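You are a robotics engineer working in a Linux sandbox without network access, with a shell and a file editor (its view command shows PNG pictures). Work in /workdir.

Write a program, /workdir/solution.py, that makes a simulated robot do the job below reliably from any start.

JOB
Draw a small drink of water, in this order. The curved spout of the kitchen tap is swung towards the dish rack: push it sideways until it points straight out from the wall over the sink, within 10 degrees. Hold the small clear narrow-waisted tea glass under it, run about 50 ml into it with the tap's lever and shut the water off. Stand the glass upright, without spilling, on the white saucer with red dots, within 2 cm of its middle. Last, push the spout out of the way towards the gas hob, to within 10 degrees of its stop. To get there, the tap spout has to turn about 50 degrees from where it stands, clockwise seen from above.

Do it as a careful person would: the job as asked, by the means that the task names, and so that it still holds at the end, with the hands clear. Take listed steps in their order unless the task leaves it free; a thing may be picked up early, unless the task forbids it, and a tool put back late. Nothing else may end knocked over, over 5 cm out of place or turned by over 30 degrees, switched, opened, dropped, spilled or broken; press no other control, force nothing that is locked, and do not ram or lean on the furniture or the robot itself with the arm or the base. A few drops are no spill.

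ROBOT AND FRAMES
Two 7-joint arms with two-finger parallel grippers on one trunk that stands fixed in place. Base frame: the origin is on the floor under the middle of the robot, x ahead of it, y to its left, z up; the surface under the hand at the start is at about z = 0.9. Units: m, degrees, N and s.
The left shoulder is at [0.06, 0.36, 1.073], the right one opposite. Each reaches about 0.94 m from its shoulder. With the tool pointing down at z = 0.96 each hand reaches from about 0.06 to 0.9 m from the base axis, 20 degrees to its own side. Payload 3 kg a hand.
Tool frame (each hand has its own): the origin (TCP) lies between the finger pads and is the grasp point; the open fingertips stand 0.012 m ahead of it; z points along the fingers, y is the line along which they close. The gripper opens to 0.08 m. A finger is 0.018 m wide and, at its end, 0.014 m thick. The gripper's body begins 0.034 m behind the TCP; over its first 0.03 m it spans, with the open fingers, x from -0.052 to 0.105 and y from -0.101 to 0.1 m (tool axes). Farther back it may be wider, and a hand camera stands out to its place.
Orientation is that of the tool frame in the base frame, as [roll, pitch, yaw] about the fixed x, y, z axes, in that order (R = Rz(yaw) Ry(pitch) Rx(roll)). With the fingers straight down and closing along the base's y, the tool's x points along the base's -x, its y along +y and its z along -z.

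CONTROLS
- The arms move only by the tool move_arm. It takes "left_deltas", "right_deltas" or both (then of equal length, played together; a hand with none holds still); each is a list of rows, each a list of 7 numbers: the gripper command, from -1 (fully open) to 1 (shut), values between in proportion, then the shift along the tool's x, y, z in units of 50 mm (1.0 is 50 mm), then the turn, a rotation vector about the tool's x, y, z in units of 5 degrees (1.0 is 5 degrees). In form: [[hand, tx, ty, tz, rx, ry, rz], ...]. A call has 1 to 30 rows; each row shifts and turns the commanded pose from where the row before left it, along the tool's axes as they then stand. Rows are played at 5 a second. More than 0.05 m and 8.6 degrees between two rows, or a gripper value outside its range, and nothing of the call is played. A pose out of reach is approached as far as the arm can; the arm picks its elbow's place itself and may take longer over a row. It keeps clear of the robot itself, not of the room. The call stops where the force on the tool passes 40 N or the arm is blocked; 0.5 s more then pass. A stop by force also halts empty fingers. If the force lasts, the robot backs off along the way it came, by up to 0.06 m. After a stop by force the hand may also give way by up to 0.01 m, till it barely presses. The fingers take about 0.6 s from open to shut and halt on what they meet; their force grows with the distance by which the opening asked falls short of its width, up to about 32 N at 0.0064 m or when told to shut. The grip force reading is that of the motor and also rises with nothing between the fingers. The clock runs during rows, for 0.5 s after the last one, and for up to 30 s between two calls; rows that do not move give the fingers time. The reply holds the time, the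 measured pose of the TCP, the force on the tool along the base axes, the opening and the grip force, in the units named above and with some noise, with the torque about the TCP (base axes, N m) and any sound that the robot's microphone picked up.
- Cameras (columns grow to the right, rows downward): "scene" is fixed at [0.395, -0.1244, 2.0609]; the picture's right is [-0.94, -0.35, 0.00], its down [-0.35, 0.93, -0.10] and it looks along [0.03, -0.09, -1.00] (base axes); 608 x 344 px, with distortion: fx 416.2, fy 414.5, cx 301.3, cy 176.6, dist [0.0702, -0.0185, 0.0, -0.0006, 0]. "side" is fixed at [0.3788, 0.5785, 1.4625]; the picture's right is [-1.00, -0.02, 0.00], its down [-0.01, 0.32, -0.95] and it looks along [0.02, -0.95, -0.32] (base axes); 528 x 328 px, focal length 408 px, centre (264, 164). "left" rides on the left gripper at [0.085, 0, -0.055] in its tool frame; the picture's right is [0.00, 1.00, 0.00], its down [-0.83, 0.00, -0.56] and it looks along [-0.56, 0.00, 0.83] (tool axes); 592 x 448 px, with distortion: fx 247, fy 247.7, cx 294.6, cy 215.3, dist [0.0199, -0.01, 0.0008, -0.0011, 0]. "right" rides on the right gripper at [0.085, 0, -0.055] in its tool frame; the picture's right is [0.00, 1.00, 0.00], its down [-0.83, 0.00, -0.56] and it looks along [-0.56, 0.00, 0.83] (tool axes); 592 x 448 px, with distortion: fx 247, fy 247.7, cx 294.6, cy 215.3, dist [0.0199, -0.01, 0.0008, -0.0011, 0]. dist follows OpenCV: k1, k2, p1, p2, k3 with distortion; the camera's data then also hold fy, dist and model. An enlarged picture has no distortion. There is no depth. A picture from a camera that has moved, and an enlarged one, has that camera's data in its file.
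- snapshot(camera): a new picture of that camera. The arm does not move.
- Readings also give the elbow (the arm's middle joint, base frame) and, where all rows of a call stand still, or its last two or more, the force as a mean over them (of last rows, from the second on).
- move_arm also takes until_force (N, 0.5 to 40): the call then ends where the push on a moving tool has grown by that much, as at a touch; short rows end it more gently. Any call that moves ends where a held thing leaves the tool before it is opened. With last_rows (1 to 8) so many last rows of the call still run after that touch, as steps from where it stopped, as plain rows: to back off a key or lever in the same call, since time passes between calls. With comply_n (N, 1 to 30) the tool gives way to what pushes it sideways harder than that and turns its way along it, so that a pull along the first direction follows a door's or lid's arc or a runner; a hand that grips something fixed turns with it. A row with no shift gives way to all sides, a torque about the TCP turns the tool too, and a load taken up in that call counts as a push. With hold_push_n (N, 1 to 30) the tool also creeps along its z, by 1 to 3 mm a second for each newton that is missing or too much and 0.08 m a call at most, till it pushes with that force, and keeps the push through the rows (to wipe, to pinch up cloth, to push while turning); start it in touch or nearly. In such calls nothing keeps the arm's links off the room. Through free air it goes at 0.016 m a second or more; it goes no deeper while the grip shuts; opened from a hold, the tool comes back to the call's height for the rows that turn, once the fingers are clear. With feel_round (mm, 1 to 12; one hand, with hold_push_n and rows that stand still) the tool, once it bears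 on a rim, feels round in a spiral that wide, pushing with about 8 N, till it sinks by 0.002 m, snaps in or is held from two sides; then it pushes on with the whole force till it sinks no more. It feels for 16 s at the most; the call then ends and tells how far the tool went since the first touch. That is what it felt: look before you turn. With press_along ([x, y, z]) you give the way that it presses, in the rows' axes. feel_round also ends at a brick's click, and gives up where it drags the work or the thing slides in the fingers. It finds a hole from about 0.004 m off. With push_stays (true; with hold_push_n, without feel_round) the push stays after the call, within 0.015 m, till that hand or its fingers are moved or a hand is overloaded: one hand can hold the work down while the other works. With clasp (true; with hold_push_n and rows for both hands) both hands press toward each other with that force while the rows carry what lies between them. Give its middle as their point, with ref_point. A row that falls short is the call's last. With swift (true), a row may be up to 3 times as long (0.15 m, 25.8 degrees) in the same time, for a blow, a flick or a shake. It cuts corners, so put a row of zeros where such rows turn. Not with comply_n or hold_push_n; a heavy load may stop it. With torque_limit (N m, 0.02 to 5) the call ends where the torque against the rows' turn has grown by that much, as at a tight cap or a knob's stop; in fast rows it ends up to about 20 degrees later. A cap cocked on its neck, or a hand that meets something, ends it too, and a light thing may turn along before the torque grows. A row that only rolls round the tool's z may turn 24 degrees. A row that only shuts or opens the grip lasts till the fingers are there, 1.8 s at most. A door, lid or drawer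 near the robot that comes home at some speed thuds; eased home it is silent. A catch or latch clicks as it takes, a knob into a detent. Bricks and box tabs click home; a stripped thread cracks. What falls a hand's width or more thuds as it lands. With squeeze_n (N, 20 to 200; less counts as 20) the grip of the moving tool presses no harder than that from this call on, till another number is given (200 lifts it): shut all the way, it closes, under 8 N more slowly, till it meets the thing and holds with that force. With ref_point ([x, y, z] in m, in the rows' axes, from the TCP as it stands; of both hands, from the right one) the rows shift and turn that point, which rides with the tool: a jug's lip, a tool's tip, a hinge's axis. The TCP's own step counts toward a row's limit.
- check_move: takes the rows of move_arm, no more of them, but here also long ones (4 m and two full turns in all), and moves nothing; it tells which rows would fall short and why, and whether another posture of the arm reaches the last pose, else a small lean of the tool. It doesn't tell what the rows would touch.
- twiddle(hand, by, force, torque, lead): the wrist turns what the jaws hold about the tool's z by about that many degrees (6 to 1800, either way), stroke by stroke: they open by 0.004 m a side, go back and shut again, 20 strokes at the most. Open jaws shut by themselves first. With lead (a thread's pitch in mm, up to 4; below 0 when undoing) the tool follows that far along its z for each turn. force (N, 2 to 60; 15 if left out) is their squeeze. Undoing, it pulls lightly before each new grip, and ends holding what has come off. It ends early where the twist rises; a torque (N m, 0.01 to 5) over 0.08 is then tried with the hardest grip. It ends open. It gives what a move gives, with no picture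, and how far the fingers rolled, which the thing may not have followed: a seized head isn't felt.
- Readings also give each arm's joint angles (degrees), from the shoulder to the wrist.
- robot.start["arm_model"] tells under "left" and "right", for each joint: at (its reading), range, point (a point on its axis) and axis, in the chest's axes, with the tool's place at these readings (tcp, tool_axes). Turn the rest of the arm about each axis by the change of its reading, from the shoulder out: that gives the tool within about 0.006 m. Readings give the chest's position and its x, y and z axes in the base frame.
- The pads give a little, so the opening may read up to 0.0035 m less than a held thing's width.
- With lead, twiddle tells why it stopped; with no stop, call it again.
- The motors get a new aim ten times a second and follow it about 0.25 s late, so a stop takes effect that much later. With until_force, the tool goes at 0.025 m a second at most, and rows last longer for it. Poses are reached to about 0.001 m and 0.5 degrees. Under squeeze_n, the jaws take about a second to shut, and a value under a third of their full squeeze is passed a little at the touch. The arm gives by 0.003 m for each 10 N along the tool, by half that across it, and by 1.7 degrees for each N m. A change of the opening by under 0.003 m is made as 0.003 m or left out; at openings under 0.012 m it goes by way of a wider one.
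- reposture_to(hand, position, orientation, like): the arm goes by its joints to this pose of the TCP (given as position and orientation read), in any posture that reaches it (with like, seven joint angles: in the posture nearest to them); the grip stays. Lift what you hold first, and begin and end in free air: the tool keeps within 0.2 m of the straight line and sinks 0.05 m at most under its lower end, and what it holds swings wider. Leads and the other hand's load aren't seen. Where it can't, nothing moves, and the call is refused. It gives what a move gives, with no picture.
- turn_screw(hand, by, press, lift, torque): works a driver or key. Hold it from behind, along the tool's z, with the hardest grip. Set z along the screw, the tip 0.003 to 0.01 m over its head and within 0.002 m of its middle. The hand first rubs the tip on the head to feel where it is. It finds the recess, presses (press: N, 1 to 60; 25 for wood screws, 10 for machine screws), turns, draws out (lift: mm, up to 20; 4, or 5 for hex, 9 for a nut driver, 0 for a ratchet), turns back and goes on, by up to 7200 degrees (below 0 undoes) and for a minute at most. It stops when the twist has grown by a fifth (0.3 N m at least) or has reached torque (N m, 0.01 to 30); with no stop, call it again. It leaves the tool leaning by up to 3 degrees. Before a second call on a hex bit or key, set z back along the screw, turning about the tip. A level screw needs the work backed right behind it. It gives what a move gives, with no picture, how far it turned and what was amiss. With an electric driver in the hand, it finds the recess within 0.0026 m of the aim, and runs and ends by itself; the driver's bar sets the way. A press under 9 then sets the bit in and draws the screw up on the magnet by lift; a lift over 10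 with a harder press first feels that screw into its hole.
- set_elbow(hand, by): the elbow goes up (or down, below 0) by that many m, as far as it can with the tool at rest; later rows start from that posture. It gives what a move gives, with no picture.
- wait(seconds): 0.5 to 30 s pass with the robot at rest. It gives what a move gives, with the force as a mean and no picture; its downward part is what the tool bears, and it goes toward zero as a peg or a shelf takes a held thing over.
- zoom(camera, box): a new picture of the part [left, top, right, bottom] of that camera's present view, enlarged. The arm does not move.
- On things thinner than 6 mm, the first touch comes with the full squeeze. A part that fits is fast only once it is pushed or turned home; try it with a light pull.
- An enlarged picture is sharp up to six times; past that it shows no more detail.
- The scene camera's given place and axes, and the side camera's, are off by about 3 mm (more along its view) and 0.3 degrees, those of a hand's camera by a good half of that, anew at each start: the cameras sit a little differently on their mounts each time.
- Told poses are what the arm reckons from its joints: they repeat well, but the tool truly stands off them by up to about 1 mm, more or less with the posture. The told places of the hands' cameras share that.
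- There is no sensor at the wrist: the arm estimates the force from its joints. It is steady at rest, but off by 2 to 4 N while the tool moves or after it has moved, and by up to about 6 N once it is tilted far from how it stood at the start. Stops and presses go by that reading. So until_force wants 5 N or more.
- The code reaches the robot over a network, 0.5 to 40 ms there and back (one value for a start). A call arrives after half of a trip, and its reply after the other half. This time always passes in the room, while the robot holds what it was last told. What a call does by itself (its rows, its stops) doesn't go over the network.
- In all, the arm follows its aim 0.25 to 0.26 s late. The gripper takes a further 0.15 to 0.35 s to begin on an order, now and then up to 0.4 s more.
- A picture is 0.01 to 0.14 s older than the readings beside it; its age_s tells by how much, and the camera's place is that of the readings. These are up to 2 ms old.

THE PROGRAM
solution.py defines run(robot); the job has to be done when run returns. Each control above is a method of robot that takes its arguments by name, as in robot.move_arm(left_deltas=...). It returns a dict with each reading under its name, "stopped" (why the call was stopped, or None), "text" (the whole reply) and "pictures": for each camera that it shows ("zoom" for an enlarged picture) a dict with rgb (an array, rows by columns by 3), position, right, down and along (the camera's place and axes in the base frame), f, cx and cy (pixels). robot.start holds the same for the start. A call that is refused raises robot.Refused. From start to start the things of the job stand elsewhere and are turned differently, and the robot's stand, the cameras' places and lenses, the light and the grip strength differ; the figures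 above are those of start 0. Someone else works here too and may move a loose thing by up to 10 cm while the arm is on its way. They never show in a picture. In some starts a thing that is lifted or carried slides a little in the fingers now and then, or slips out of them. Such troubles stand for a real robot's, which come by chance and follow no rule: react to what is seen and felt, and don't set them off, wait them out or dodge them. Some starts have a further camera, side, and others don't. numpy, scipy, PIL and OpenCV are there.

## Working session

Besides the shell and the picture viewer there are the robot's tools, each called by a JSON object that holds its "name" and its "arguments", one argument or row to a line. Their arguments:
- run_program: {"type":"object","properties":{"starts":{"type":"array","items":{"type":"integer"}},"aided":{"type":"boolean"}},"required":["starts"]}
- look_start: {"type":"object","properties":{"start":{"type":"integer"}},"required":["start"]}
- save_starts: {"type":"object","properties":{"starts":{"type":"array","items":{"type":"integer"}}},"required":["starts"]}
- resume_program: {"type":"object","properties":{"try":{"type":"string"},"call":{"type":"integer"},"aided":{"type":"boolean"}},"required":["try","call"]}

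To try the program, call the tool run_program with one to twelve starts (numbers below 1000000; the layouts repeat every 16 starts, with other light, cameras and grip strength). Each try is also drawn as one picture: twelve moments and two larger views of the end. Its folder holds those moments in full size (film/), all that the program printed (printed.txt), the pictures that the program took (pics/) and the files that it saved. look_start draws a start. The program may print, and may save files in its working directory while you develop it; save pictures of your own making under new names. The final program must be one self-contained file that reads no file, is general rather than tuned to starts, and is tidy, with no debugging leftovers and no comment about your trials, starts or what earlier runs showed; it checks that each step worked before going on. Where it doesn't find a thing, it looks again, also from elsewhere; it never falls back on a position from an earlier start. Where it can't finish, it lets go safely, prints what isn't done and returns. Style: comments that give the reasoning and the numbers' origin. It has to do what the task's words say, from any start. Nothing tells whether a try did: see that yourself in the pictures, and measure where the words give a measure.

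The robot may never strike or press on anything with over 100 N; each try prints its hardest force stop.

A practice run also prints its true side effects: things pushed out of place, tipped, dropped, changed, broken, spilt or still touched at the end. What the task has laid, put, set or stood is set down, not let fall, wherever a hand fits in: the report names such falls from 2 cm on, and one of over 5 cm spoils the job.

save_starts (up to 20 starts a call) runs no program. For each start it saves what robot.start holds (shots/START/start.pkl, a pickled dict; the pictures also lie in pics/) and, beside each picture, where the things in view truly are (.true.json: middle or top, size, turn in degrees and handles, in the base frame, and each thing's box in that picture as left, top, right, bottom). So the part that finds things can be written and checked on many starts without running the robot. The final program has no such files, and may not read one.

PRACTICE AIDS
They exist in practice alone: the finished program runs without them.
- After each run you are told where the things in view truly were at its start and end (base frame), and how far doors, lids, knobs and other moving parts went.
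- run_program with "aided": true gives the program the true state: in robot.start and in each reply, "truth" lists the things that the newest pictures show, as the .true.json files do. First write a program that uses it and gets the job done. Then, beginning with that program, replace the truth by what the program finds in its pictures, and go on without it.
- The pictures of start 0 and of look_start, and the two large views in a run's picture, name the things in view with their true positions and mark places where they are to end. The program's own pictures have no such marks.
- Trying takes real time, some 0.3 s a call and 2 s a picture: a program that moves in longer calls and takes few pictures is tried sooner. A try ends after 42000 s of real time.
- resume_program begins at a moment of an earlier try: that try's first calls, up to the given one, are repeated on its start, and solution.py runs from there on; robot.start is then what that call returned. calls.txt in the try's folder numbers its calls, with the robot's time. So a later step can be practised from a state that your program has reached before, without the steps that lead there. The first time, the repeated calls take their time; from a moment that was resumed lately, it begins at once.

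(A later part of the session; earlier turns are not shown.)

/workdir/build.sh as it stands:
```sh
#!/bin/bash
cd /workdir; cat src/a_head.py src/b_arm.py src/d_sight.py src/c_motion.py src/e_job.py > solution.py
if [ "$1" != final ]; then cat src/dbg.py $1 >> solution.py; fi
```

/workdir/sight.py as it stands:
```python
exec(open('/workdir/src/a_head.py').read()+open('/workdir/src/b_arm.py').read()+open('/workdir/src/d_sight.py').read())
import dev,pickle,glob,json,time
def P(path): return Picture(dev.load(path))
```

```bash
cd /workdir && cat src/c_motion.py; cat t65.py
```

```text
# ---------------------------------------------------------------- moving

class Arm:
    """One arm: its readings, its rows, and the choice of postures that keep clear."""

    def __init__(self, body, side):
        self.body, self.side = body, side
        self.chain = Chain(body.robot.start, side)
        self.opening = min(self.read("grip_width"), OPEN)
        self.aim = self.pose
        self.trail = []  # the postures of the last travel
        self.rng = np.random.default_rng(0)
        self.has_glass = False

    def read(self, name):
        return self.body.latest[f"{self.side}_{name}"]

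    @property
    def pose(self):
        return (np.array(self.read("position"), float),
                Rotation.from_euler("xyz", self.read("orientation"), degrees=True).as_matrix())

    @property
    def q(self):
        return np.radians(self.read("joint angles"))

    def play(self, poses, **options):
        """One row to each pose. Rows count from the commanded pose, so that is tracked here."""
        grip = float(np.clip(1 - 2 * self.opening / OPEN, -1, 1))
        for first in range(0, len(poses), 30):
            rows = []
            for place, rot in poses[first:first + 30]:
                spin = Rotation.from_matrix(self.aim[1].T @ rot).as_rotvec()
                rows.append([grip, *(self.aim[1].T @ (place - self.aim[0]) / 0.05).tolist(),
                             *(np.degrees(spin) / 5).tolist()])
                self.aim = place, rot
            reply = self.body.call("move_arm", **{self.side + "_deltas": rows}, **options)
            if reply["stopped"]:
                if self.has_glass:  # if it has slipped out, the jaws take a second to show that
                    self.body.call("wait", seconds=1)
                self.aim = self.pose
                return reply["stopped"]
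        return None

    def glide(self, *way, speed=0.2, spin=35, **options):
        """Go straight from pose to pose, easing in and out of each leg; the top speeds are in
        m/s and degrees/s. Returns why the arm was stopped, or None."""
        poses, last = [], self.aim
        for pose in way:
            seconds = max(np.linalg.norm(pose[0] - last[0]) / speed,
                          angle_between(last[1], pose[1]) / spin)
            count = int(seconds * np.pi / 2 * 5) + 1
            poses += blend(last, pose, (1 - np.cos(np.pi * np.arange(1, count + 1) / count)) / 2)
            last = pose
        return self.play(poses, **options)

    def move(self, *way, **options):
        """Glide through free air, and check that the tool got there."""
        stopped = self.glide(*way, **options)
        miss = np.linalg.norm(self.pose[0] - way[-1][0])
        if stopped or miss > 0.008 or angle_between(self.pose[1], way[-1][1]) > 3:
            self.aim = self.pose
            raise Failed(f"the {self.side} arm fell short ({stopped or 'out of reach'})")

    def grip(self, opening, **options):
        self.opening, self.has_glass = opening, False
        self.play([self.aim] * 2, **options)
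        return self.read("grip_width")

    def room(self, q, work=None):
        """The free space round each ball of the arm in each posture. At any work the fingers may touch
        things and the hand may go down among them. "spout" leaves out the tap, which turns along,
        and "handover" the other hand, which is met closer than the balls can tell."""
        chain, kitchen = self.chain, self.body.kitchen
        balls = chain.balls(q.reshape(-1, 7))
        tcp, _, joints, _ = chain.forward(q.reshape(-1, 7))
        part = slice(chain.FINGERS if work else 0, chain.MOVING)
        hand = slice(0, len(chain.HAND) + 5)
        other = self.body.right if self is self.body.left else self.body.left
        theirs = slice(hand.stop if work == "handover" else 0, None)
        free = [kitchen.clearance(balls[:, part], chain.RADII[part], bool(work)),
                gaps(balls[:, part], chain.RADII[part],
                     other.chain.balls(other.q[None])[0, theirs], chain.RADII[theirs]),
                gaps(balls[:, hand], chain.RADII[hand], balls[:, -9:], chain.RADII[-9:]),
                # Asked to hold its elbow lower than the tool, the robot picks a posture of its own.
                joints[:, 3, 2:] - tcp[:, 2:] - 0.01]
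        if work != "spout":
            free.append(gaps(balls[:, part], chain.RADII[part], *kitchen.tap_balls()))
        return np.hstack(free).reshape(*q.shape[:-1], -1)

    def clearance(self, q, work=None):
        return self.room(q, work).min(-1)

    def rate(self, q, way, work):
        """How good each posture is to follow a way from: its worst clearance, or its worst joint
        margin with 6 degrees worth 1 cm. More than 3 cm and 18 degrees count for little."""
        trace, miss = self.chain.follow(q, way)
        margin = self.chain.margin(trace).min(0) / 600
        worst = np.minimum(self.clearance(trace, work).min(0), margin)
        score = np.minimum(worst, 0.03) + 0.1 * np.minimum(margin, 0.06)
        return np.where((miss < 0.002) & (worst > 0.003), score, -1)

    def choose(self, ways, work="reach"):
        """The best of some ways that rows can follow from the present posture; None if none is."""
        scores = [self.rate(self.q[None], [self.aim, *way], work)[0] - 0.0002 * rank
                  for rank, way in enumerate(ways)]
        return ways[np.argmax(scores)] if max(scores) > 0 else None

    def route(self, goal):
        """Joint stations from here to a posture: straight if that is clear, else by a detour."""
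        here = self.q
        # Each ball is to keep 2.5 cm, or nearly as much room as it has at its tighter end.
        wanted = np.minimum(self.room(np.array([here, goal])).min(0) - 0.003, 0.025)
        shares = np.linspace(0, 1, 16)[:, None, None]

        def lack(via):
            legs = np.vstack([here + shares * (via - here), via + shares * (goal - via)])
            return np.maximum(wanted - self.room(legs), 0).max(2).sum(0)

        middle, spread = (here + goal) / 2, np.full(7, 0.4)
        if lack(middle[None])[0] == 0:
            return [goal]
        # Draw stations at random, and draw again round the best of them.
        best, best_cost = None, np.inf
        for attempt in range(8):
            via = self.rng.normal(middle, spread, (50, 7))
            via = via.clip(self.chain.low + 0.15, self.chain.high - 0.15)
            short = lack(via)
            cost = np.linalg.norm(via - here, axis=1) + np.linalg.norm(via - goal, axis=1) + 30 * short
            clear_cost = np.where(short == 0, cost, np.inf)
            if clear_cost.min() < best_cost:
                best, best_cost = via[clear_cost.argmin()], clear_cost.min()
            if best is not None and attempt >= 2:
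                return [best, goal]
            elite = via[np.argsort(cost)[:8]]
            middle, spread = elite.mean(0), elite.std(0) + 0.05
        return None

    def travel(self, ways, work="reach"):
        """Go by the joints to the start of the best of some ways, in the posture from which rows
        follow it best, and return that way. Rows alone would let the elbow drift into the room."""
        if self.clearance(self.q) < 0.012:
            self.draw_back()
        options = []
        for rank, way in enumerate(ways):
            q = self.chain.postures(way[0], self.q)
            if len(q):
                score = self.rate(q, way, work)
                price = 0.003 * np.linalg.norm(q - self.q, axis=1) + 0.0002 * rank
                good = (score > 0) & (self.clearance(q) > 0.003)
                options += [(s, goal, way) for s, goal in zip((score - price)[good], q[good])]
        options.sort(key=lambda option: -option[0])
        self.trail = [self.q]
        for attempt in range(3):
            for _, goal, way in options[:8]:
                if self.take_posture(goal):
                    self.move(way[0])
                    return way
            if not (options and self.draw_back()):
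                break
        raise NoWay(f"the {self.side} arm finds no clear way")

    def take_posture(self, goal):
        """Go to a posture by the joints, planning anew if the arm leaves the checked line.
        Returns the success."""
        for attempt in range(3):
            stations = self.route(goal)
            if stations is None:
                break
            if all(self.swing(station) for station in stations):
                return True
        return False

    def retrace(self):
        """Go back through the postures of the last travel, as far as the way is still clear."""
        for goal in self.trail[::-1]:
            self.take_posture(goal)

    def draw_back(self):
        """Joint moves swing the hand wide, so from a tight place rows first take it away from the
        wall, or down from elbow height, on a way that brings it no closer to anything near.
        Returns whether there was one."""
        (place, rot), axes = self.aim, self.body.kitchen.axes
        shifts = [(-0.06, 0, -0.1), (0, 0, -0.1)] if place[2] > 1.28 else []
        shifts += [(-0.1, y, 0.07) for y in (0, -0.05, 0.05)] + [(-0.08, 0, 0), (0, 0, 0.07)]
        for shift in shifts:
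            goal = place + axes @ shift, rot
            trace, miss = self.chain.follow(self.q[None], [self.aim, goal])
            room = self.room(trace[:, 0])
            if miss[0] < 0.002 and (room > np.minimum(room[0] - 0.002, 0.012)).all():
                self.move(goal)
                return True
        return False

    def swing(self, goal):
        """A joint move, in stages of 45 degrees at most so that it stays on the checked line.
        Returns False if a stage was refused or ended in another posture than asked."""
        here = self.q
        count = int(np.abs(goal - here).max() / np.radians(45)) + 1
        for q in here + np.arange(1, count + 1)[:, None] / count * (goal - here):
            place, rot = (part[0] for part in self.chain.forward(q[None])[:2])
            try:
                reply = self.body.call(
                    "reposture_to", hand=self.side, like=np.degrees(q).tolist(),
                    position=place.tolist(),
                    orientation=Rotation.from_matrix(rot).as_euler("xyz", degrees=True).tolist())
            except self.body.robot.Refused:
                return False
            self.aim = self.pose
            if reply["stopped"]:
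                raise Failed(f"the {self.side} arm was stopped ({reply['stopped']})")
            if np.abs(self.q - q).max() > np.radians(8):
                return False
        self.trail.append(goal)
        return True


class Body:
    """The robot with its newest readings."""

    def __init__(self, robot):
        self.robot, self.latest = robot, robot.start
        self.kitchen = None
        self.left, self.right = Arm(self, "left"), Arm(self, "right")

    def call(self, name, **arguments):
        reply = getattr(self.robot, name)(**arguments)
        if "left_position" in reply:
            self.latest = reply
        for arm in (self.left, self.right):
            if arm.has_glass and arm.read("grip_width") < 0.03:
                arm.has_glass, arm.aim = False, arm.pose
                raise Dropped("the glass slipped out of the fingers")
        return reply

    def look(self, arm):
        return Picture(self.call("snapshot", camera=arm.side)["pictures"][arm.side])

    def look_closer(self, arm, point, times):
        """An enlarged picture round a point."""
        picture = self.look(arm)
        size = np.array(picture.grey.shape[::-1])
        half = size / (2 * times)
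        middle = np.clip(picture.project(point), half, size - half)
        box = np.r_[middle - half, middle + half].astype(int).tolist()
        return Picture(self.call("zoom", camera=arm.side, box=box)["pictures"]["zoom"])
from sight import *
import sys,os
def outline(p,foot):
    v=foot-p.place; v[2]=0; D=np.linalg.norm(v); v/=D; s=np.cross(UP,v)
    H=np.linspace(0.002,0.04,30); pts=[]
    for sg in(-1,1):
        r=np.interp(H,GLASS_HEIGHTS,GLASS_RADII); dr=np.gradient(r,H)
        # tangent points of a cone's side, seen from the camera
        c=np.clip((r-dr*(foot[2]+H-p.place[2]))/D,-1,1)
        pts.append(foot+H[:,None]*UP+r[:,None]*(-c[:,None]*v+sg*np.sqrt(1-c*c)[:,None]*s))
    a=np.radians(np.linspace(-60,60,30))[:,None]
    pts.append(foot+GLASS_RADII[0]*(np.cos(a)*v+np.sin(a)*s))
    return p.project(np.array(pts))
def fit(p,foot0):
    g=cv2.GaussianBlur(p.grey,(0,0),0.9); gy,gx=np.gradient(g); best=(-1,)
    def sc(f):
        u=outline(p,f).astype(np.float32); t=np.gradient(u,axis=1); t/=np.linalg.norm(t,axis=2,keepdims=True)
        d=np.abs(cv2.remap(gx,u,None,1)*t[...,1]-cv2.remap(gy,u,None,1)*t[...,0])
        return np.sqrt(d).mean()
    f=foot0
    for st,n in((0.001,8),(0.0003,3)):
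        C=[f+st*np.array(o) for o in product(range(-n,n+1),range(-n,n+1),range(-min(n,5),min(n,5)+1))]
        f=max(C,key=sc)
    return f
tiles=[]
for d in sorted(sum((glob.glob(a) for a in sys.argv[1:]),[])):
    L=sorted(glob.glob(d+'/pics/*_left.png'))
    pos=[np.array(json.load(open(f[:-4]+'.json'))['position']) for f in L]
    fill=[f for f,p in zip(L,pos) if np.linalg.norm(p-pos[-1])<0.003]
    a,b=P(fill[-3]),P(fill[-1])
    A=np.array([[0,1,0],[-0.83,0,-0.56],[-0.56,0,0.83]]); A/=np.linalg.norm(A,axis=1,keepdims=True)
    R=b.axes.T@A; tcp=b.place-R@[0.085,0,-0.055]
    foot=fit(b,np.r_[tcp[:2],OUTLET_Z-0.025-RIM_H]); rim=foot+RIM_H*UP
    ch=np.median(np.abs(unroll_glass(a,rim,UP)-unroll_glass(b,rim,UP)).mean(2),axis=1)
    lv=rising_level(unroll_glass(a,rim,UP),unroll_glass(b,rim,UP))
    U=unroll_glass(b,rim,UP).mean(2); r=np.median(U-cv2.blur(U,(1,9)),axis=1); r[LEVELS<0.055]=0; edge=LEVELS[r.argmax()]
    s0=[P(d+'/pics/000_%s.png'%s) for s in('left','right')]
    sink,yaw=find_sink(s0),find_yaw(s0); k=Kitchen(sink-turn(UP,yaw)[:2,:2]@SINK_XY,yaw)
    n=int(os.path.basename(fill[0])[:3]); Rr=[f for f in sorted(glob.glob(d+'/pics/*_right.png')) if int(os.path.basename(f)[:3])<n]
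    sp=[s for s in (find_spout(P(f),k) for f in Rr[1:]) if s is not None]
    tr=''
    if os.path.exists(d+'/sight.jsonl'):
        u=[r for r in map(json.loads,open(d+'/sight.jsonl')) if r['f']=='unroll_glass'][-1]
        tr='fit-program %s fit-truth %s'%(np.round((rim-u['args'][0])*1000,1),np.round((rim-u['glass']['centre']-0.0425*UP)*1000,1))
    print(os.path.basename(d),'ml by change',lv and round(millilitres(lv)),'by edge',round(millilitres(edge)),'spout %.1f'%sp[-1],tr)
    im=np.uint8(np.clip(b.rgb*130,0,255))[...,::-1].copy()
    for u in outline(b,foot)[:,::4].reshape(-1,2): cv2.circle(im,tuple(np.int32(u+.5).tolist()),0,(0,0,255))
    h=0.0625
    for u in b.project(rim+(h-RIM_H)*UP+(np.interp(h,GLASS_HEIGHTS,GLASS_RADII)-GLASS_WALL)*circle(20)): cv2.circle(im,tuple(np.int32(u+.5).tolist()),1,(255,0,0),-1)
    im=cv2.resize(im[160:430,195:395],None,fx=1.25,fy=1.25); cv2.putText(im,os.path.basename(d),(3,14),0,0.5,(0,255,255)); tiles.append(im)
while len(tiles)%4: tiles.append(tiles[0]*0)
cv2.imwrite('v/m.png',np.vstack([np.hstack(tiles[i:i+4]) for i in range(0,len(tiles),4)]))
```

```bash
cd /workdir && ./build.sh final && python3 -m py_compile solution.py && wc -l solution.py && awk 'length>105{print FILENAME": "FNR": "length}' solution.py; grep -n -i -E "truth|debug|dbg|open\(|imwrite|trial|start [0-9]|run [0-9]|earlier" solution.py; python3 -m pyflakes solution.py 2>&1 | head; md5sum solution.py; cp solution.py final_v2.py
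```

```text
1278 solution.py
python3.13: No module named pyflakes
f1848582f05617dd9d37de24816e50bb  solution.py
```

{"name": "run_program", "arguments": {
  "starts": [124,125,126,127,128,129,130,131]
}}

```text
start 124: the program ran to its end; ended at 184 s after 133 calls; force stops 0; side effects: none; picture: runs/039_start124/film.png
truly, at the start (base frame, m): tap spout middle [0.788, -0.173, 1.117], turned to 50.0 degrees (shut -35.0, open 50.0); tea glass middle [0.538, -0.584, 0.943], turned -141.0 degrees; tea saucer middle [0.492, -0.417, 0.908], turned -150.0 degrees; glass wall cupboard door middle [0.628, -0.321, 1.754], turned to 0.0 degrees (shut 0.0, open 92.0)
truly, at the end (base frame, m): tap spout middle [0.768, -0.049, 1.117], turned to -31.8 degrees (shut -35.0, open 50.0); tea glass middle [0.497, -0.418, 0.948], turned -21.0 degrees; tea saucer middle [0.492, -0.417, 0.908], turned -150.0 degrees; blue dish cloth middle [0.474, 0.217, 0.916], its own corners [[0.387, 0.247, 0.901], [0.435, 0.147, 0.902], [0.554, 0.129, 0.901], [0.514, 0.329, 0.924]], 51% lying open; front right hob knob middle [0.705, 0.375, 0.97], turned to 0.0 degrees (shut 0.0, open 160.0); silk posy in foam middle [0.84, 0.16, 1.026], turned -90.0 degrees; lace pot middle [0.84, 0.158, 0.963], turned -90.0 degrees; back right hob knob middle [0.79, 0.375, 0.97], turned to 0.0 degrees (shut 0.0, open 160.0); kitchen tap lever middle [0.794, -0.17, 0.967], turned to -0.0 degrees (shut 0.0, open 48.0); steel soup pot lid middle [0.555, 0.555, 1.089], turned -90.0 degrees; steel soup pot middle [0.555, 0.555, 1.027], turned -90.0 degrees; soap pump middle [0.85, -0.255, 1.06], slid to -0.0 (shut 0.0, open 0.014)
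truly, parts that move: tap spout turns from -35 (shut) to 50 (open) degrees: 50 at the start, -31.8 to 50 on the way, -31.8 at the end; glass wall cupboard door turns from 0 (shut) to 92 (open) degrees: 0 at the start, 0 to 0 on the way, 0 at the end; hob spark button slides from 0 (shut) to 3 (open) mm: -0 at the start, -0 to -0 on the way, -0 at the end; front left hob knob turns from 0 (shut) to 160 (open) degrees: 0 at the start, 0 to 0 on the way, 0 at the end; back left hob knob turns from 0 (shut) to 160 (open) degrees: 0 at the start, 0 to 0 on the way, 0 at the end; front right hob knob turns from 0 (shut) to 160 (open) degrees: 0 at the start, 0 to 0 on the way, 0 at the end; back right hob knob turns from 0 (shut) to 160 (open) degrees: 0 at the start, 0 to 0 on the way, 0 at the end; hob drawer slides from 0 (shut) to 379 (open) mm: 0 at the start, 0 to 0 on the way, 0 at the end

start 125: the program ran to its end; ended at 183 s after 141 calls; force stops 0; side effects: none; picture: runs/039_start125/film.png
truly, at the start (base frame, m): tap spout middle [0.738, -0.224, 1.117], turned to 50.0 degrees (shut -35.0, open 50.0); tea glass middle [0.478, -0.438, 0.943], turned 112.0 degrees; tea saucer middle [0.409, -0.67, 0.908], turned 21.0 degrees; serving spoon middle [0.63, -0.571, 1.005], turned 119.0 degrees; serving spoon middle [0.673, -0.574, 1.009], turned 34.0 degrees; serving spoon middle [0.651, -0.606, 1.003], turned -82.0 degrees; glass wall cupboard door middle [0.578, -0.371, 1.754], turned to 0.0 degrees (shut 0.0, open 92.0); corner wall cupboard door middle [0.578, -0.662, 1.754], turned to 0.0 degrees (shut 0.0, open 92.0)
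truly, at the end (base frame, m): tap spout middle [0.718, -0.1, 1.117], turned to -31.8 degrees (shut -35.0, open 50.0); tea glass middle [0.406, -0.671, 0.948], turned 142.0 degrees; tea saucer middle [0.409, -0.67, 0.908], turned 21.0 degrees; blue dish cloth middle [0.424, 0.167, 0.916], its own corners [[0.337, 0.197, 0.901], [0.385, 0.097, 0.902], [0.504, 0.079, 0.901], [0.464, 0.279, 0.924]], 51% lying open; silk posy in foam middle [0.79, 0.11, 1.026], turned -90.0 degrees; lace pot middle [0.79, 0.108, 0.963], turned -90.0 degrees; back right hob knob middle [0.74, 0.325, 0.97], turned to 0.0 degrees (shut 0.0, open 160.0); kitchen tap lever middle [0.744, -0.221, 0.967], turned to -0.0 degrees (shut 0.0, open 48.0); soap pump middle [0.8, -0.305, 1.06], slid to -0.0 (shut 0.0, open 0.014)
truly, parts that move: tap spout turns from -35 (shut) to 50 (open) degrees: 50 at the start, -31.8 to 50 on the way, -31.8 at the end; glass wall cupboard door turns from 0 (shut) to 92 (open) degrees: 0 at the start, 0 to 0 on the way, 0 at the end; corner wall cupboard door turns from 0 (shut) to 92 (open) degrees: 0 at the start, 0 to 0 on the way, 0 at the end; hob spark button slides from 0 (shut) to 3 (open) mm: -0 at the start, -0 to -0 on the way, -0 at the end; front left hob knob turns from 0 (shut) to 160 (open) degrees: 0 at the start, 0 to 0 on the way, 0 at the end; back left hob knob turns from 0 (shut) to 160 (open) degrees: 0 at the start, 0 to 0 on the way, 0 at the end; front right hob knob turns from 0 (shut) to 160 (open) degrees: 0 at the start, 0 to 0 on the way, 0 at the end; back right hob knob turns from 0 (shut) to 160 (open) degrees: 0 at the start, 0 to 0 on the way, 0 at the end

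start 126: the program ran to its end; ended at 193 s after 144 calls; force stops 0; side effects: none; picture: runs/039_start126/film.png
truly, at the start (base frame, m): tap spout middle [0.788, -0.173, 1.117], turned to 50.0 degrees (shut -35.0, open 50.0); tea glass middle [0.426, -0.524, 0.943], turned -36.0 degrees; tea saucer middle [0.41, -0.278, 0.908], turned -140.0 degrees; glass wall cupboard door middle [0.628, -0.321, 1.754], turned to 0.0 degrees (shut 0.0, open 92.0)
truly, at the end (base frame, m): tap spout middle [0.769, -0.049, 1.117], turned to -32.0 degrees (shut -35.0, open 50.0); tea glass middle [0.413, -0.275, 0.948], turned 115.0 degrees; tea saucer middle [0.41, -0.278, 0.908], turned -140.0 degrees; blue dish cloth middle [0.474, 0.217, 0.916], its own corners [[0.387, 0.247, 0.901], [0.435, 0.147, 0.902], [0.554, 0.129, 0.901], [0.514, 0.329, 0.924]], 51% lying open; back left hob knob middle [0.62, 0.375, 0.97], turned to 0.0 degrees (shut 0.0, open 160.0); front right hob knob middle [0.705, 0.375, 0.97], turned to 0.0 degrees (shut 0.0, open 160.0); silk posy in foam middle [0.84, 0.16, 1.026], turned -90.0 degrees; lace pot middle [0.84, 0.158, 0.963], turned -90.0 degrees; back right hob knob middle [0.79, 0.375, 0.97], turned to 0.0 degrees (shut 0.0, open 160.0); kitchen tap lever middle [0.794, -0.17, 0.967], turned to -0.0 degrees (shut 0.0, open 48.0); steel soup pot lid middle [0.555, 0.555, 1.089], turned -90.0 degrees; steel soup pot middle [0.555, 0.555, 1.027], turned -90.0 degrees; soap pump middle [0.85, -0.255, 1.06], slid to -0.0 (shut 0.0, open 0.014)
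truly, parts that move: tap spout turns from -35 (shut) to 50 (open) degrees: 50 at the start, -32 to 50 on the way, -32 at the end; glass wall cupboard door turns from 0 (shut) to 92 (open) degrees: 0 at the start, 0 to 0 on the way, 0 at the end; hob spark button slides from 0 (shut) to 3 (open) mm: -0 at the start, -0 to -0 on the way, -0 at the end; front left hob knob turns from 0 (shut) to 160 (open) degrees: 0 at the start, 0 to 0 on the way, 0 at the end; back left hob knob turns from 0 (shut) to 160 (open) degrees: 0 at the start, 0 to 0 on the way, 0 at the end; front right hob knob turns from 0 (shut) to 160 (open) degrees: 0 at the start, 0 to 0 on the way, 0 at the end; back right hob knob turns from 0 (shut) to 160 (open) degrees: 0 at the start, 0 to 0 on the way, 0 at the end; hob drawer slides from 0 (shut) to 379 (open) mm: 0 at the start, 0 to 0 on the way, 0 at the end

start 127: the program ran to its end; ended at 184 s after 137 calls; force stops 0; side effects: none; picture: runs/039_start127/film.png
truly, at the start (base frame, m): tap spout middle [0.638, -0.224, 1.117], turned to 50.0 degrees (shut -35.0, open 50.0); tea glass middle [0.201, -0.568, 0.943], turned 64.0 degrees; tea saucer middle [0.386, -0.415, 0.908], turned 126.0 degrees; silk posy in foam middle [0.69, 0.11, 1.026], turned -90.0 degrees; glass wall cupboard door middle [0.478, -0.371, 1.754], turned to 0.0 degrees (shut 0.0, open 92.0); lace pot middle [0.69, 0.108, 0.963], turned -90.0 degrees; serving spoon middle [0.53, -0.571, 1.005], turned 119.0 degrees; kitchen tap lever middle [0.644, -0.221, 0.967], turned to -0.0 degrees (shut 0.0, open 48.0)
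truly, at the end (base frame, m): tap spout middle [0.618, -0.101, 1.117], turned to -31.1 degrees (shut -35.0, open 50.0); tea glass middle [0.389, -0.416, 0.948], turned 93.0 degrees; tea saucer middle [0.386, -0.415, 0.908], turned 126.0 degrees; blue dish cloth middle [0.324, 0.167, 0.916], its own corners [[0.237, 0.197, 0.901], [0.285, 0.097, 0.902], [0.404, 0.079, 0.901], [0.364, 0.279, 0.924]], 51% lying open; kitchen tap lever middle [0.644, -0.221, 0.967], turned to -0.0 degrees (shut 0.0, open 48.0); silk posy in foam middle [0.69, 0.11, 1.026], turned -90.0 degrees; lace pot middle [0.69, 0.108, 0.963], turned -90.0 degrees; back right hob knob middle [0.64, 0.325, 0.97], turned to 0.0 degrees (shut 0.0, open 160.0); soap pump middle [0.7, -0.305, 1.06], slid to -0.0 (shut 0.0, open 0.014); washing-up liquid dispenser middle [0.715, -0.305, 0.968], turned -90.0 degrees
truly, parts that move: tap spout turns from -35 (shut) to 50 (open) degrees: 50 at the start, -31.1 to 50 on the way, -31.1 at the end; glass wall cupboard door turns from 0 (shut) to 92 (open) degrees: 0 at the start, 0 to 0 on the way, 0 at the end; kitchen tap lever turns from 0 (shut) to 48 (open) degrees: -0 at the start, -0 to 4.9 on the way, -0 at the end; back left hob knob turns from 0 (shut) to 160 (open) degrees: 0 at the start, 0 to 0 on the way, 0 at the end; front left hob knob turns from 0 (shut) to 160 (open) degrees: 0 at the start, 0 to 0 on the way, 0 at the end; front right hob knob turns from 0 (shut) to 160 (open) degrees: 0 at the start, 0 to 0 on the way, 0 at the end; back right hob knob turns from 0 (shut) to 160 (open) degrees: 0 at the start, 0 to 0 on the way, 0 at the end; soap pump slides from 0 (shut) to 14 (open) mm: -0 at the start, -0 to -0 on the way, -0 at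 the end

start 128: the program ran to its end; ended at 187 s after 142 calls; force stops 0; side effects: none; picture: runs/039_start128/film.png
truly, at the start (base frame, m): tap spout middle [0.638, -0.173, 1.117], turned to 50.0 degrees (shut -35.0, open 50.0); tea glass middle [0.407, -0.568, 0.943], turned 173.0 degrees; tea saucer middle [0.288, -0.326, 0.908], turned -161.0 degrees; glass wall cupboard door middle [0.478, -0.321, 1.754], turned to 0.0 degrees (shut 0.0, open 92.0); serving spoon middle [0.53, -0.521, 1.005], turned 119.0 degrees
truly, at the end (base frame, m): tap spout middle [0.618, -0.05, 1.117], turned to -31.7 degrees (shut -35.0, open 50.0); tea glass middle [0.293, -0.324, 0.948], turned -7.0 degrees; tea saucer middle [0.288, -0.326, 0.908], turned -161.0 degrees; kitchen tap lever middle [0.644, -0.17, 0.967], turned to -0.0 degrees (shut 0.0, open 48.0); silk posy in foam middle [0.69, 0.16, 1.026], turned -90.0 degrees; lace pot middle [0.69, 0.158, 0.963], turned -90.0 degrees; back right hob knob middle [0.64, 0.375, 0.97], turned to 0.0 degrees (shut 0.0, open 160.0); soap pump middle [0.7, -0.255, 1.06], slid to -0.0 (shut 0.0, open 0.014); washing-up liquid dispenser middle [0.715, -0.255, 0.968], turned -90.0 degrees
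truly, parts that move: tap spout turns from -35 (shut) to 50 (open) degrees: 50 at the start, -31.7 to 50 on the way, -31.7 at the end; glass wall cupboard door turns from 0 (shut) to 92 (open) degrees: 0 at the start, 0 to 0 on the way, 0 at the end; kitchen tap lever turns from 0 (shut) to 48 (open) degrees: -0 at the start, -0 to 4 on the way, -0 at the end; front left hob knob turns from 0 (shut) to 160 (open) degrees: 0 at the start, 0 to 0 on the way, 0 at the end; back left hob knob turns from 0 (shut) to 160 (open) degrees: 0 at the start, 0 to 0 on the way, 0 at the end; hob spark button slides from 0 (shut) to 3 (open) mm: -0 at the start, -0 to -0 on the way, -0 at the end; front right hob knob turns from 0 (shut) to 160 (open) degrees: 0 at the start, 0 to 0 on the way, 0 at the end; back right hob knob turns from 0 (shut) to 160 (open) degrees: 0 at the start, 0 to 0 on the way, 0 at the end

start 129: the program ran to its end; ended at 194 s after 146 calls; force stops 0; side effects: none; picture: runs/039_start129/film.png
truly, at the start (base frame, m): tap spout middle [0.638, -0.223, 1.117], turned to 50.0 degrees (shut -35.0, open 50.0); tea glass middle [0.172, -0.565, 0.943], turned 72.0 degrees; tea saucer middle [0.334, -0.628, 0.908], turned -53.0 degrees; serving spoon middle [0.53, -0.571, 1.005], turned 119.0 degrees; serving spoon middle [0.574, -0.574, 1.009], turned 34.0 degrees; glass wall cupboard door middle [0.478, -0.371, 1.754], turned to 0.0 degrees (shut 0.0, open 92.0); serving spoon middle [0.552, -0.606, 1.003], turned -82.0 degrees; soap pump middle [0.7, -0.305, 1.06], slid to -0.0 (shut 0.0, open 0.014)
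truly, at the end (base frame, m): tap spout middle [0.617, -0.102, 1.117], turned to -30.4 degrees (shut -35.0, open 50.0); tea glass middle [0.333, -0.625, 0.948], turned -19.0 degrees; tea saucer middle [0.334, -0.628, 0.908], turned -53.0 degrees; blue dish cloth middle [0.324, 0.167, 0.916], its own corners [[0.237, 0.197, 0.901], [0.285, 0.097, 0.902], [0.404, 0.079, 0.901], [0.364, 0.279, 0.924]], 51% lying open; hob spark button middle [0.305, 0.325, 0.964], slid to -0.0 (shut 0.0, open 0.003); front right hob knob middle [0.555, 0.325, 0.97], turned to 0.0 degrees (shut 0.0, open 160.0); kitchen tap lever middle [0.644, -0.22, 0.967], turned to -0.0 degrees (shut 0.0, open 48.0); silk posy in foam middle [0.69, 0.11, 1.026], turned -90.0 degrees; lace pot middle [0.69, 0.108, 0.963], turned -90.0 degrees; back right hob knob middle [0.64, 0.325, 0.97], turned to 0.0 degrees (shut 0.0, open 160.0); soap pump middle [0.7, -0.305, 1.06], slid to -0.0 (shut 0.0, open 0.014); washing-up liquid dispenser middle [0.715, -0.305, 0.968], turned -90.0 degrees; hob drawer middle [0.426, 0.329, 0.764], slid to 0.0 (shut 0.0, open 0.379)
truly, parts that move: tap spout turns from -35 (shut) to 50 (open) degrees: 50 at the start, -30.4 to 50 on the way, -30.4 at the end; glass wall cupboard door turns from 0 (shut) to 92 (open) degrees: 0 at the start, 0 to 0 on the way, 0 at the end; soap pump slides from 0 (shut) to 14 (open) mm: -0 at the start, -0 to -0 on the way, -0 at the end; front left hob knob turns from 0 (shut) to 160 (open) degrees: 0 at the start, 0 to 0 on the way, 0 at the end; back left hob knob turns from 0 (shut) to 160 (open) degrees: 0 at the start, 0 to 0 on the way, 0 at the end; hob spark button slides from 0 (shut) to 3 (open) mm: -0 at the start, -0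 to -0 on the way, -0 at the end; front right hob knob turns from 0 (shut) to 160 (open) degrees: 0 at the start, 0 to 0 on the way, 0 at the end; back right hob knob turns from 0 (shut) to 160 (open) degrees: 0 at the start, 0 to 0 on the way, 0 at the end

start 130: the program ran to its end; ended at 198 s after 147 calls; force stops 0; side effects: none; picture: runs/039_start130/film.png
truly, at the start (base frame, m): tap spout middle [0.638, -0.174, 1.117], turned to 50.0 degrees (shut -35.0, open 50.0); tea glass middle [0.343, -0.512, 0.943], turned -81.0 degrees; tea saucer middle [0.353, -0.354, 0.908], turned -112.0 degrees; glass wall cupboard door middle [0.478, -0.321, 1.754], turned to 0.0 degrees (shut 0.0, open 92.0); shutter strap grip middle [0.745, -0.166, 1.635], slid to 0.0 (shut 0.0, open 0.36)
truly, at the end (base frame, m): tap spout middle [0.618, -0.05, 1.117], turned to -31.2 degrees (shut -35.0, open 50.0); tea glass middle [0.358, -0.353, 0.948], turned -51.0 degrees; tea saucer middle [0.353, -0.354, 0.908], turned -112.0 degrees; blue dish cloth middle [0.324, 0.217, 0.916], its own corners [[0.237, 0.247, 0.901], [0.285, 0.147, 0.902], [0.404, 0.129, 0.901], [0.364, 0.329, 0.924]], 51% lying open; front right hob knob middle [0.555, 0.375, 0.97], turned to 0.0 degrees (shut 0.0, open 160.0); kitchen tap lever middle [0.644, -0.171, 0.968], turned to 0.0 degrees (shut 0.0, open 48.0); silk posy in foam middle [0.69, 0.16, 1.026], turned -90.0 degrees; lace pot middle [0.69, 0.158, 0.963], turned -90.0 degrees; back right hob knob middle [0.64, 0.375, 0.97], turned to 0.0 degrees (shut 0.0, open 160.0); soap pump middle [0.7, -0.255, 1.06], slid to -0.0 (shut 0.0, open 0.014); washing-up liquid dispenser middle [0.715, -0.255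, 0.968], turned -90.0 degrees
truly, parts that move: tap spout turns from -35 (shut) to 50 (open) degrees: 50 at the start, -31.2 to 50 on the way, -31.2 at the end; glass wall cupboard door turns from 0 (shut) to 92 (open) degrees: 0 at the start, 0 to 0 on the way, 0 at the end; shutter strap grip slides from 0 (shut) to 360 (open) mm: 0 at the start, 0 to 0 on the way, 0 at the end; hob spark button slides from 0 (shut) to 3 (open) mm: -0 at the start, -0 to -0 on the way, -0 at the end; front left hob knob turns from 0 (shut) to 160 (open) degrees: 0 at the start, 0 to 0 on the way, 0 at the end; back left hob knob turns from 0 (shut) to 160 (open) degrees: 0 at the start, 0 to 0 on the way, 0 at the end; front right hob knob turns from 0 (shut) to 160 (open) degrees: 0 at the start, 0 to 0 on the way, 0 at the end; back right hob knob turns from 0 (shut) to 160 (open) degrees: 0 at the start, 0 to 0 on the way, 0 at the end

start 131: the program ran to its end; ended at 188 s after 141 calls; force stops 0; side effects: none; picture: runs/039_start131/film.png
truly, at the start (base frame, m): tap spout middle [0.738, -0.224, 1.117], turned to 50.0 degrees (shut -35.0, open 50.0); tea glass middle [0.402, -0.417, 0.943], turned 165.0 degrees; tea saucer middle [0.462, -0.586, 0.908], turned 158.0 degrees; glass wall cupboard door middle [0.578, -0.371, 1.754], turned to 0.0 degrees (shut 0.0, open 92.0); serving spoon middle [0.63, -0.571, 1.005], turned 119.0 degrees; corner wall cupboard door middle [0.578, -0.662, 1.754], turned to 0.0 degrees (shut 0.0, open 92.0); serving spoon middle [0.673, -0.574, 1.009], turned 34.0 degrees
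truly, at the end (base frame, m): tap spout middle [0.718, -0.101, 1.117], turned to -30.8 degrees (shut -35.0, open 50.0); tea glass middle [0.465, -0.588, 0.948], turned 104.0 degrees; tea saucer middle [0.462, -0.586, 0.908], turned 158.0 degrees; blue dish cloth middle [0.424, 0.167, 0.916], its own corners [[0.337, 0.197, 0.901], [0.385, 0.097, 0.902], [0.504, 0.079, 0.901], [0.464, 0.279, 0.924]], 51% lying open; back left hob knob middle [0.57, 0.325, 0.97], turned to 0.0 degrees (shut 0.0, open 160.0); front right hob knob middle [0.655, 0.325, 0.97], turned to 0.0 degrees (shut 0.0, open 160.0); silk posy in foam middle [0.79, 0.11, 1.026], turned -90.0 degrees; lace pot middle [0.79, 0.108, 0.963], turned -90.0 degrees; back right hob knob middle [0.74, 0.325, 0.97], turned to 0.0 degrees (shut 0.0, open 160.0); kitchen tap lever middle [0.744, -0.221, 0.967], turned to -0.0 degrees (shut 0.0, open 48.0); steel soup pot lid middle [0.505, 0.505, 1.089], turned -90.0 degrees; steel soup pot middle [0.505, 0.505, 1.027], turned -90.0 degrees; soap pump middle [0.8, -0.305, 1.06], slid to -0.0 (shut 0.0, open 0.014)
truly, parts that move: tap spout turns from -35 (shut) to 50 (open) degrees: 50 at the start, -30.8 to 50 on the way, -30.8 at the end; glass wall cupboard door turns from 0 (shut) to 92 (open) degrees: 0 at the start, 0 to 0 on the way, 0 at the end; corner wall cupboard door turns from 0 (shut) to 92 (open) degrees: 0 at the start, 0 to 0 on the way, 0 at the end; hob spark button slides from 0 (shut) to 3 (open) mm: -0 at the start, -0 to -0 on the way, -0 at the end; front left hob knob turns from 0 (shut) to 160 (open) degrees: 0 at the start, 0 to 0 on the way, 0 at the end; back left hob knob turns from 0 (shut) to 160 (open) degrees: 0 at the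 start, 0 to 0 on the way, 0 at the end; front right hob knob turns from 0 (shut) to 160 (open) degrees: 0 at the start, 0 to 0 on the way, 0 at the end; back right hob knob turns from 0 (shut) to 160 (open) degrees: 0 at the start, 0 to 0 on the way, 0 at the end
```

```bash
cd /workdir && for d in runs/039_*; do echo "$d: $(wc -c < $d/printed.txt) $(cat $d/printed.txt | head -3)"; done; python3 t65.py 'runs/039*'
```

```text
runs/039_start124: 0 
runs/039_start125: 0 
runs/039_start126: 0 
runs/039_start127: 0 
runs/039_start128: 0 
runs/039_start129: 0 
runs/039_start130: 0 
runs/039_start131: 0 
039_start124 ml by change 46 by edge 47 spout 0.4 
039_start125 ml by change 36 by edge 51 spout -0.4 
039_start126 ml by change 50 by edge 51 spout -1.8 
039_start127 ml by change 50 by edge 52 spout -1.5 
039_start128 ml by change 47 by edge 47 spout -1.1 
039_start129 ml by change 25 by edge 50 spout -2.0 
039_start130 ml by change 46 by edge 47 spout -0.6 
039_start131 ml by change 45 by edge 50 spout -0.5 
```

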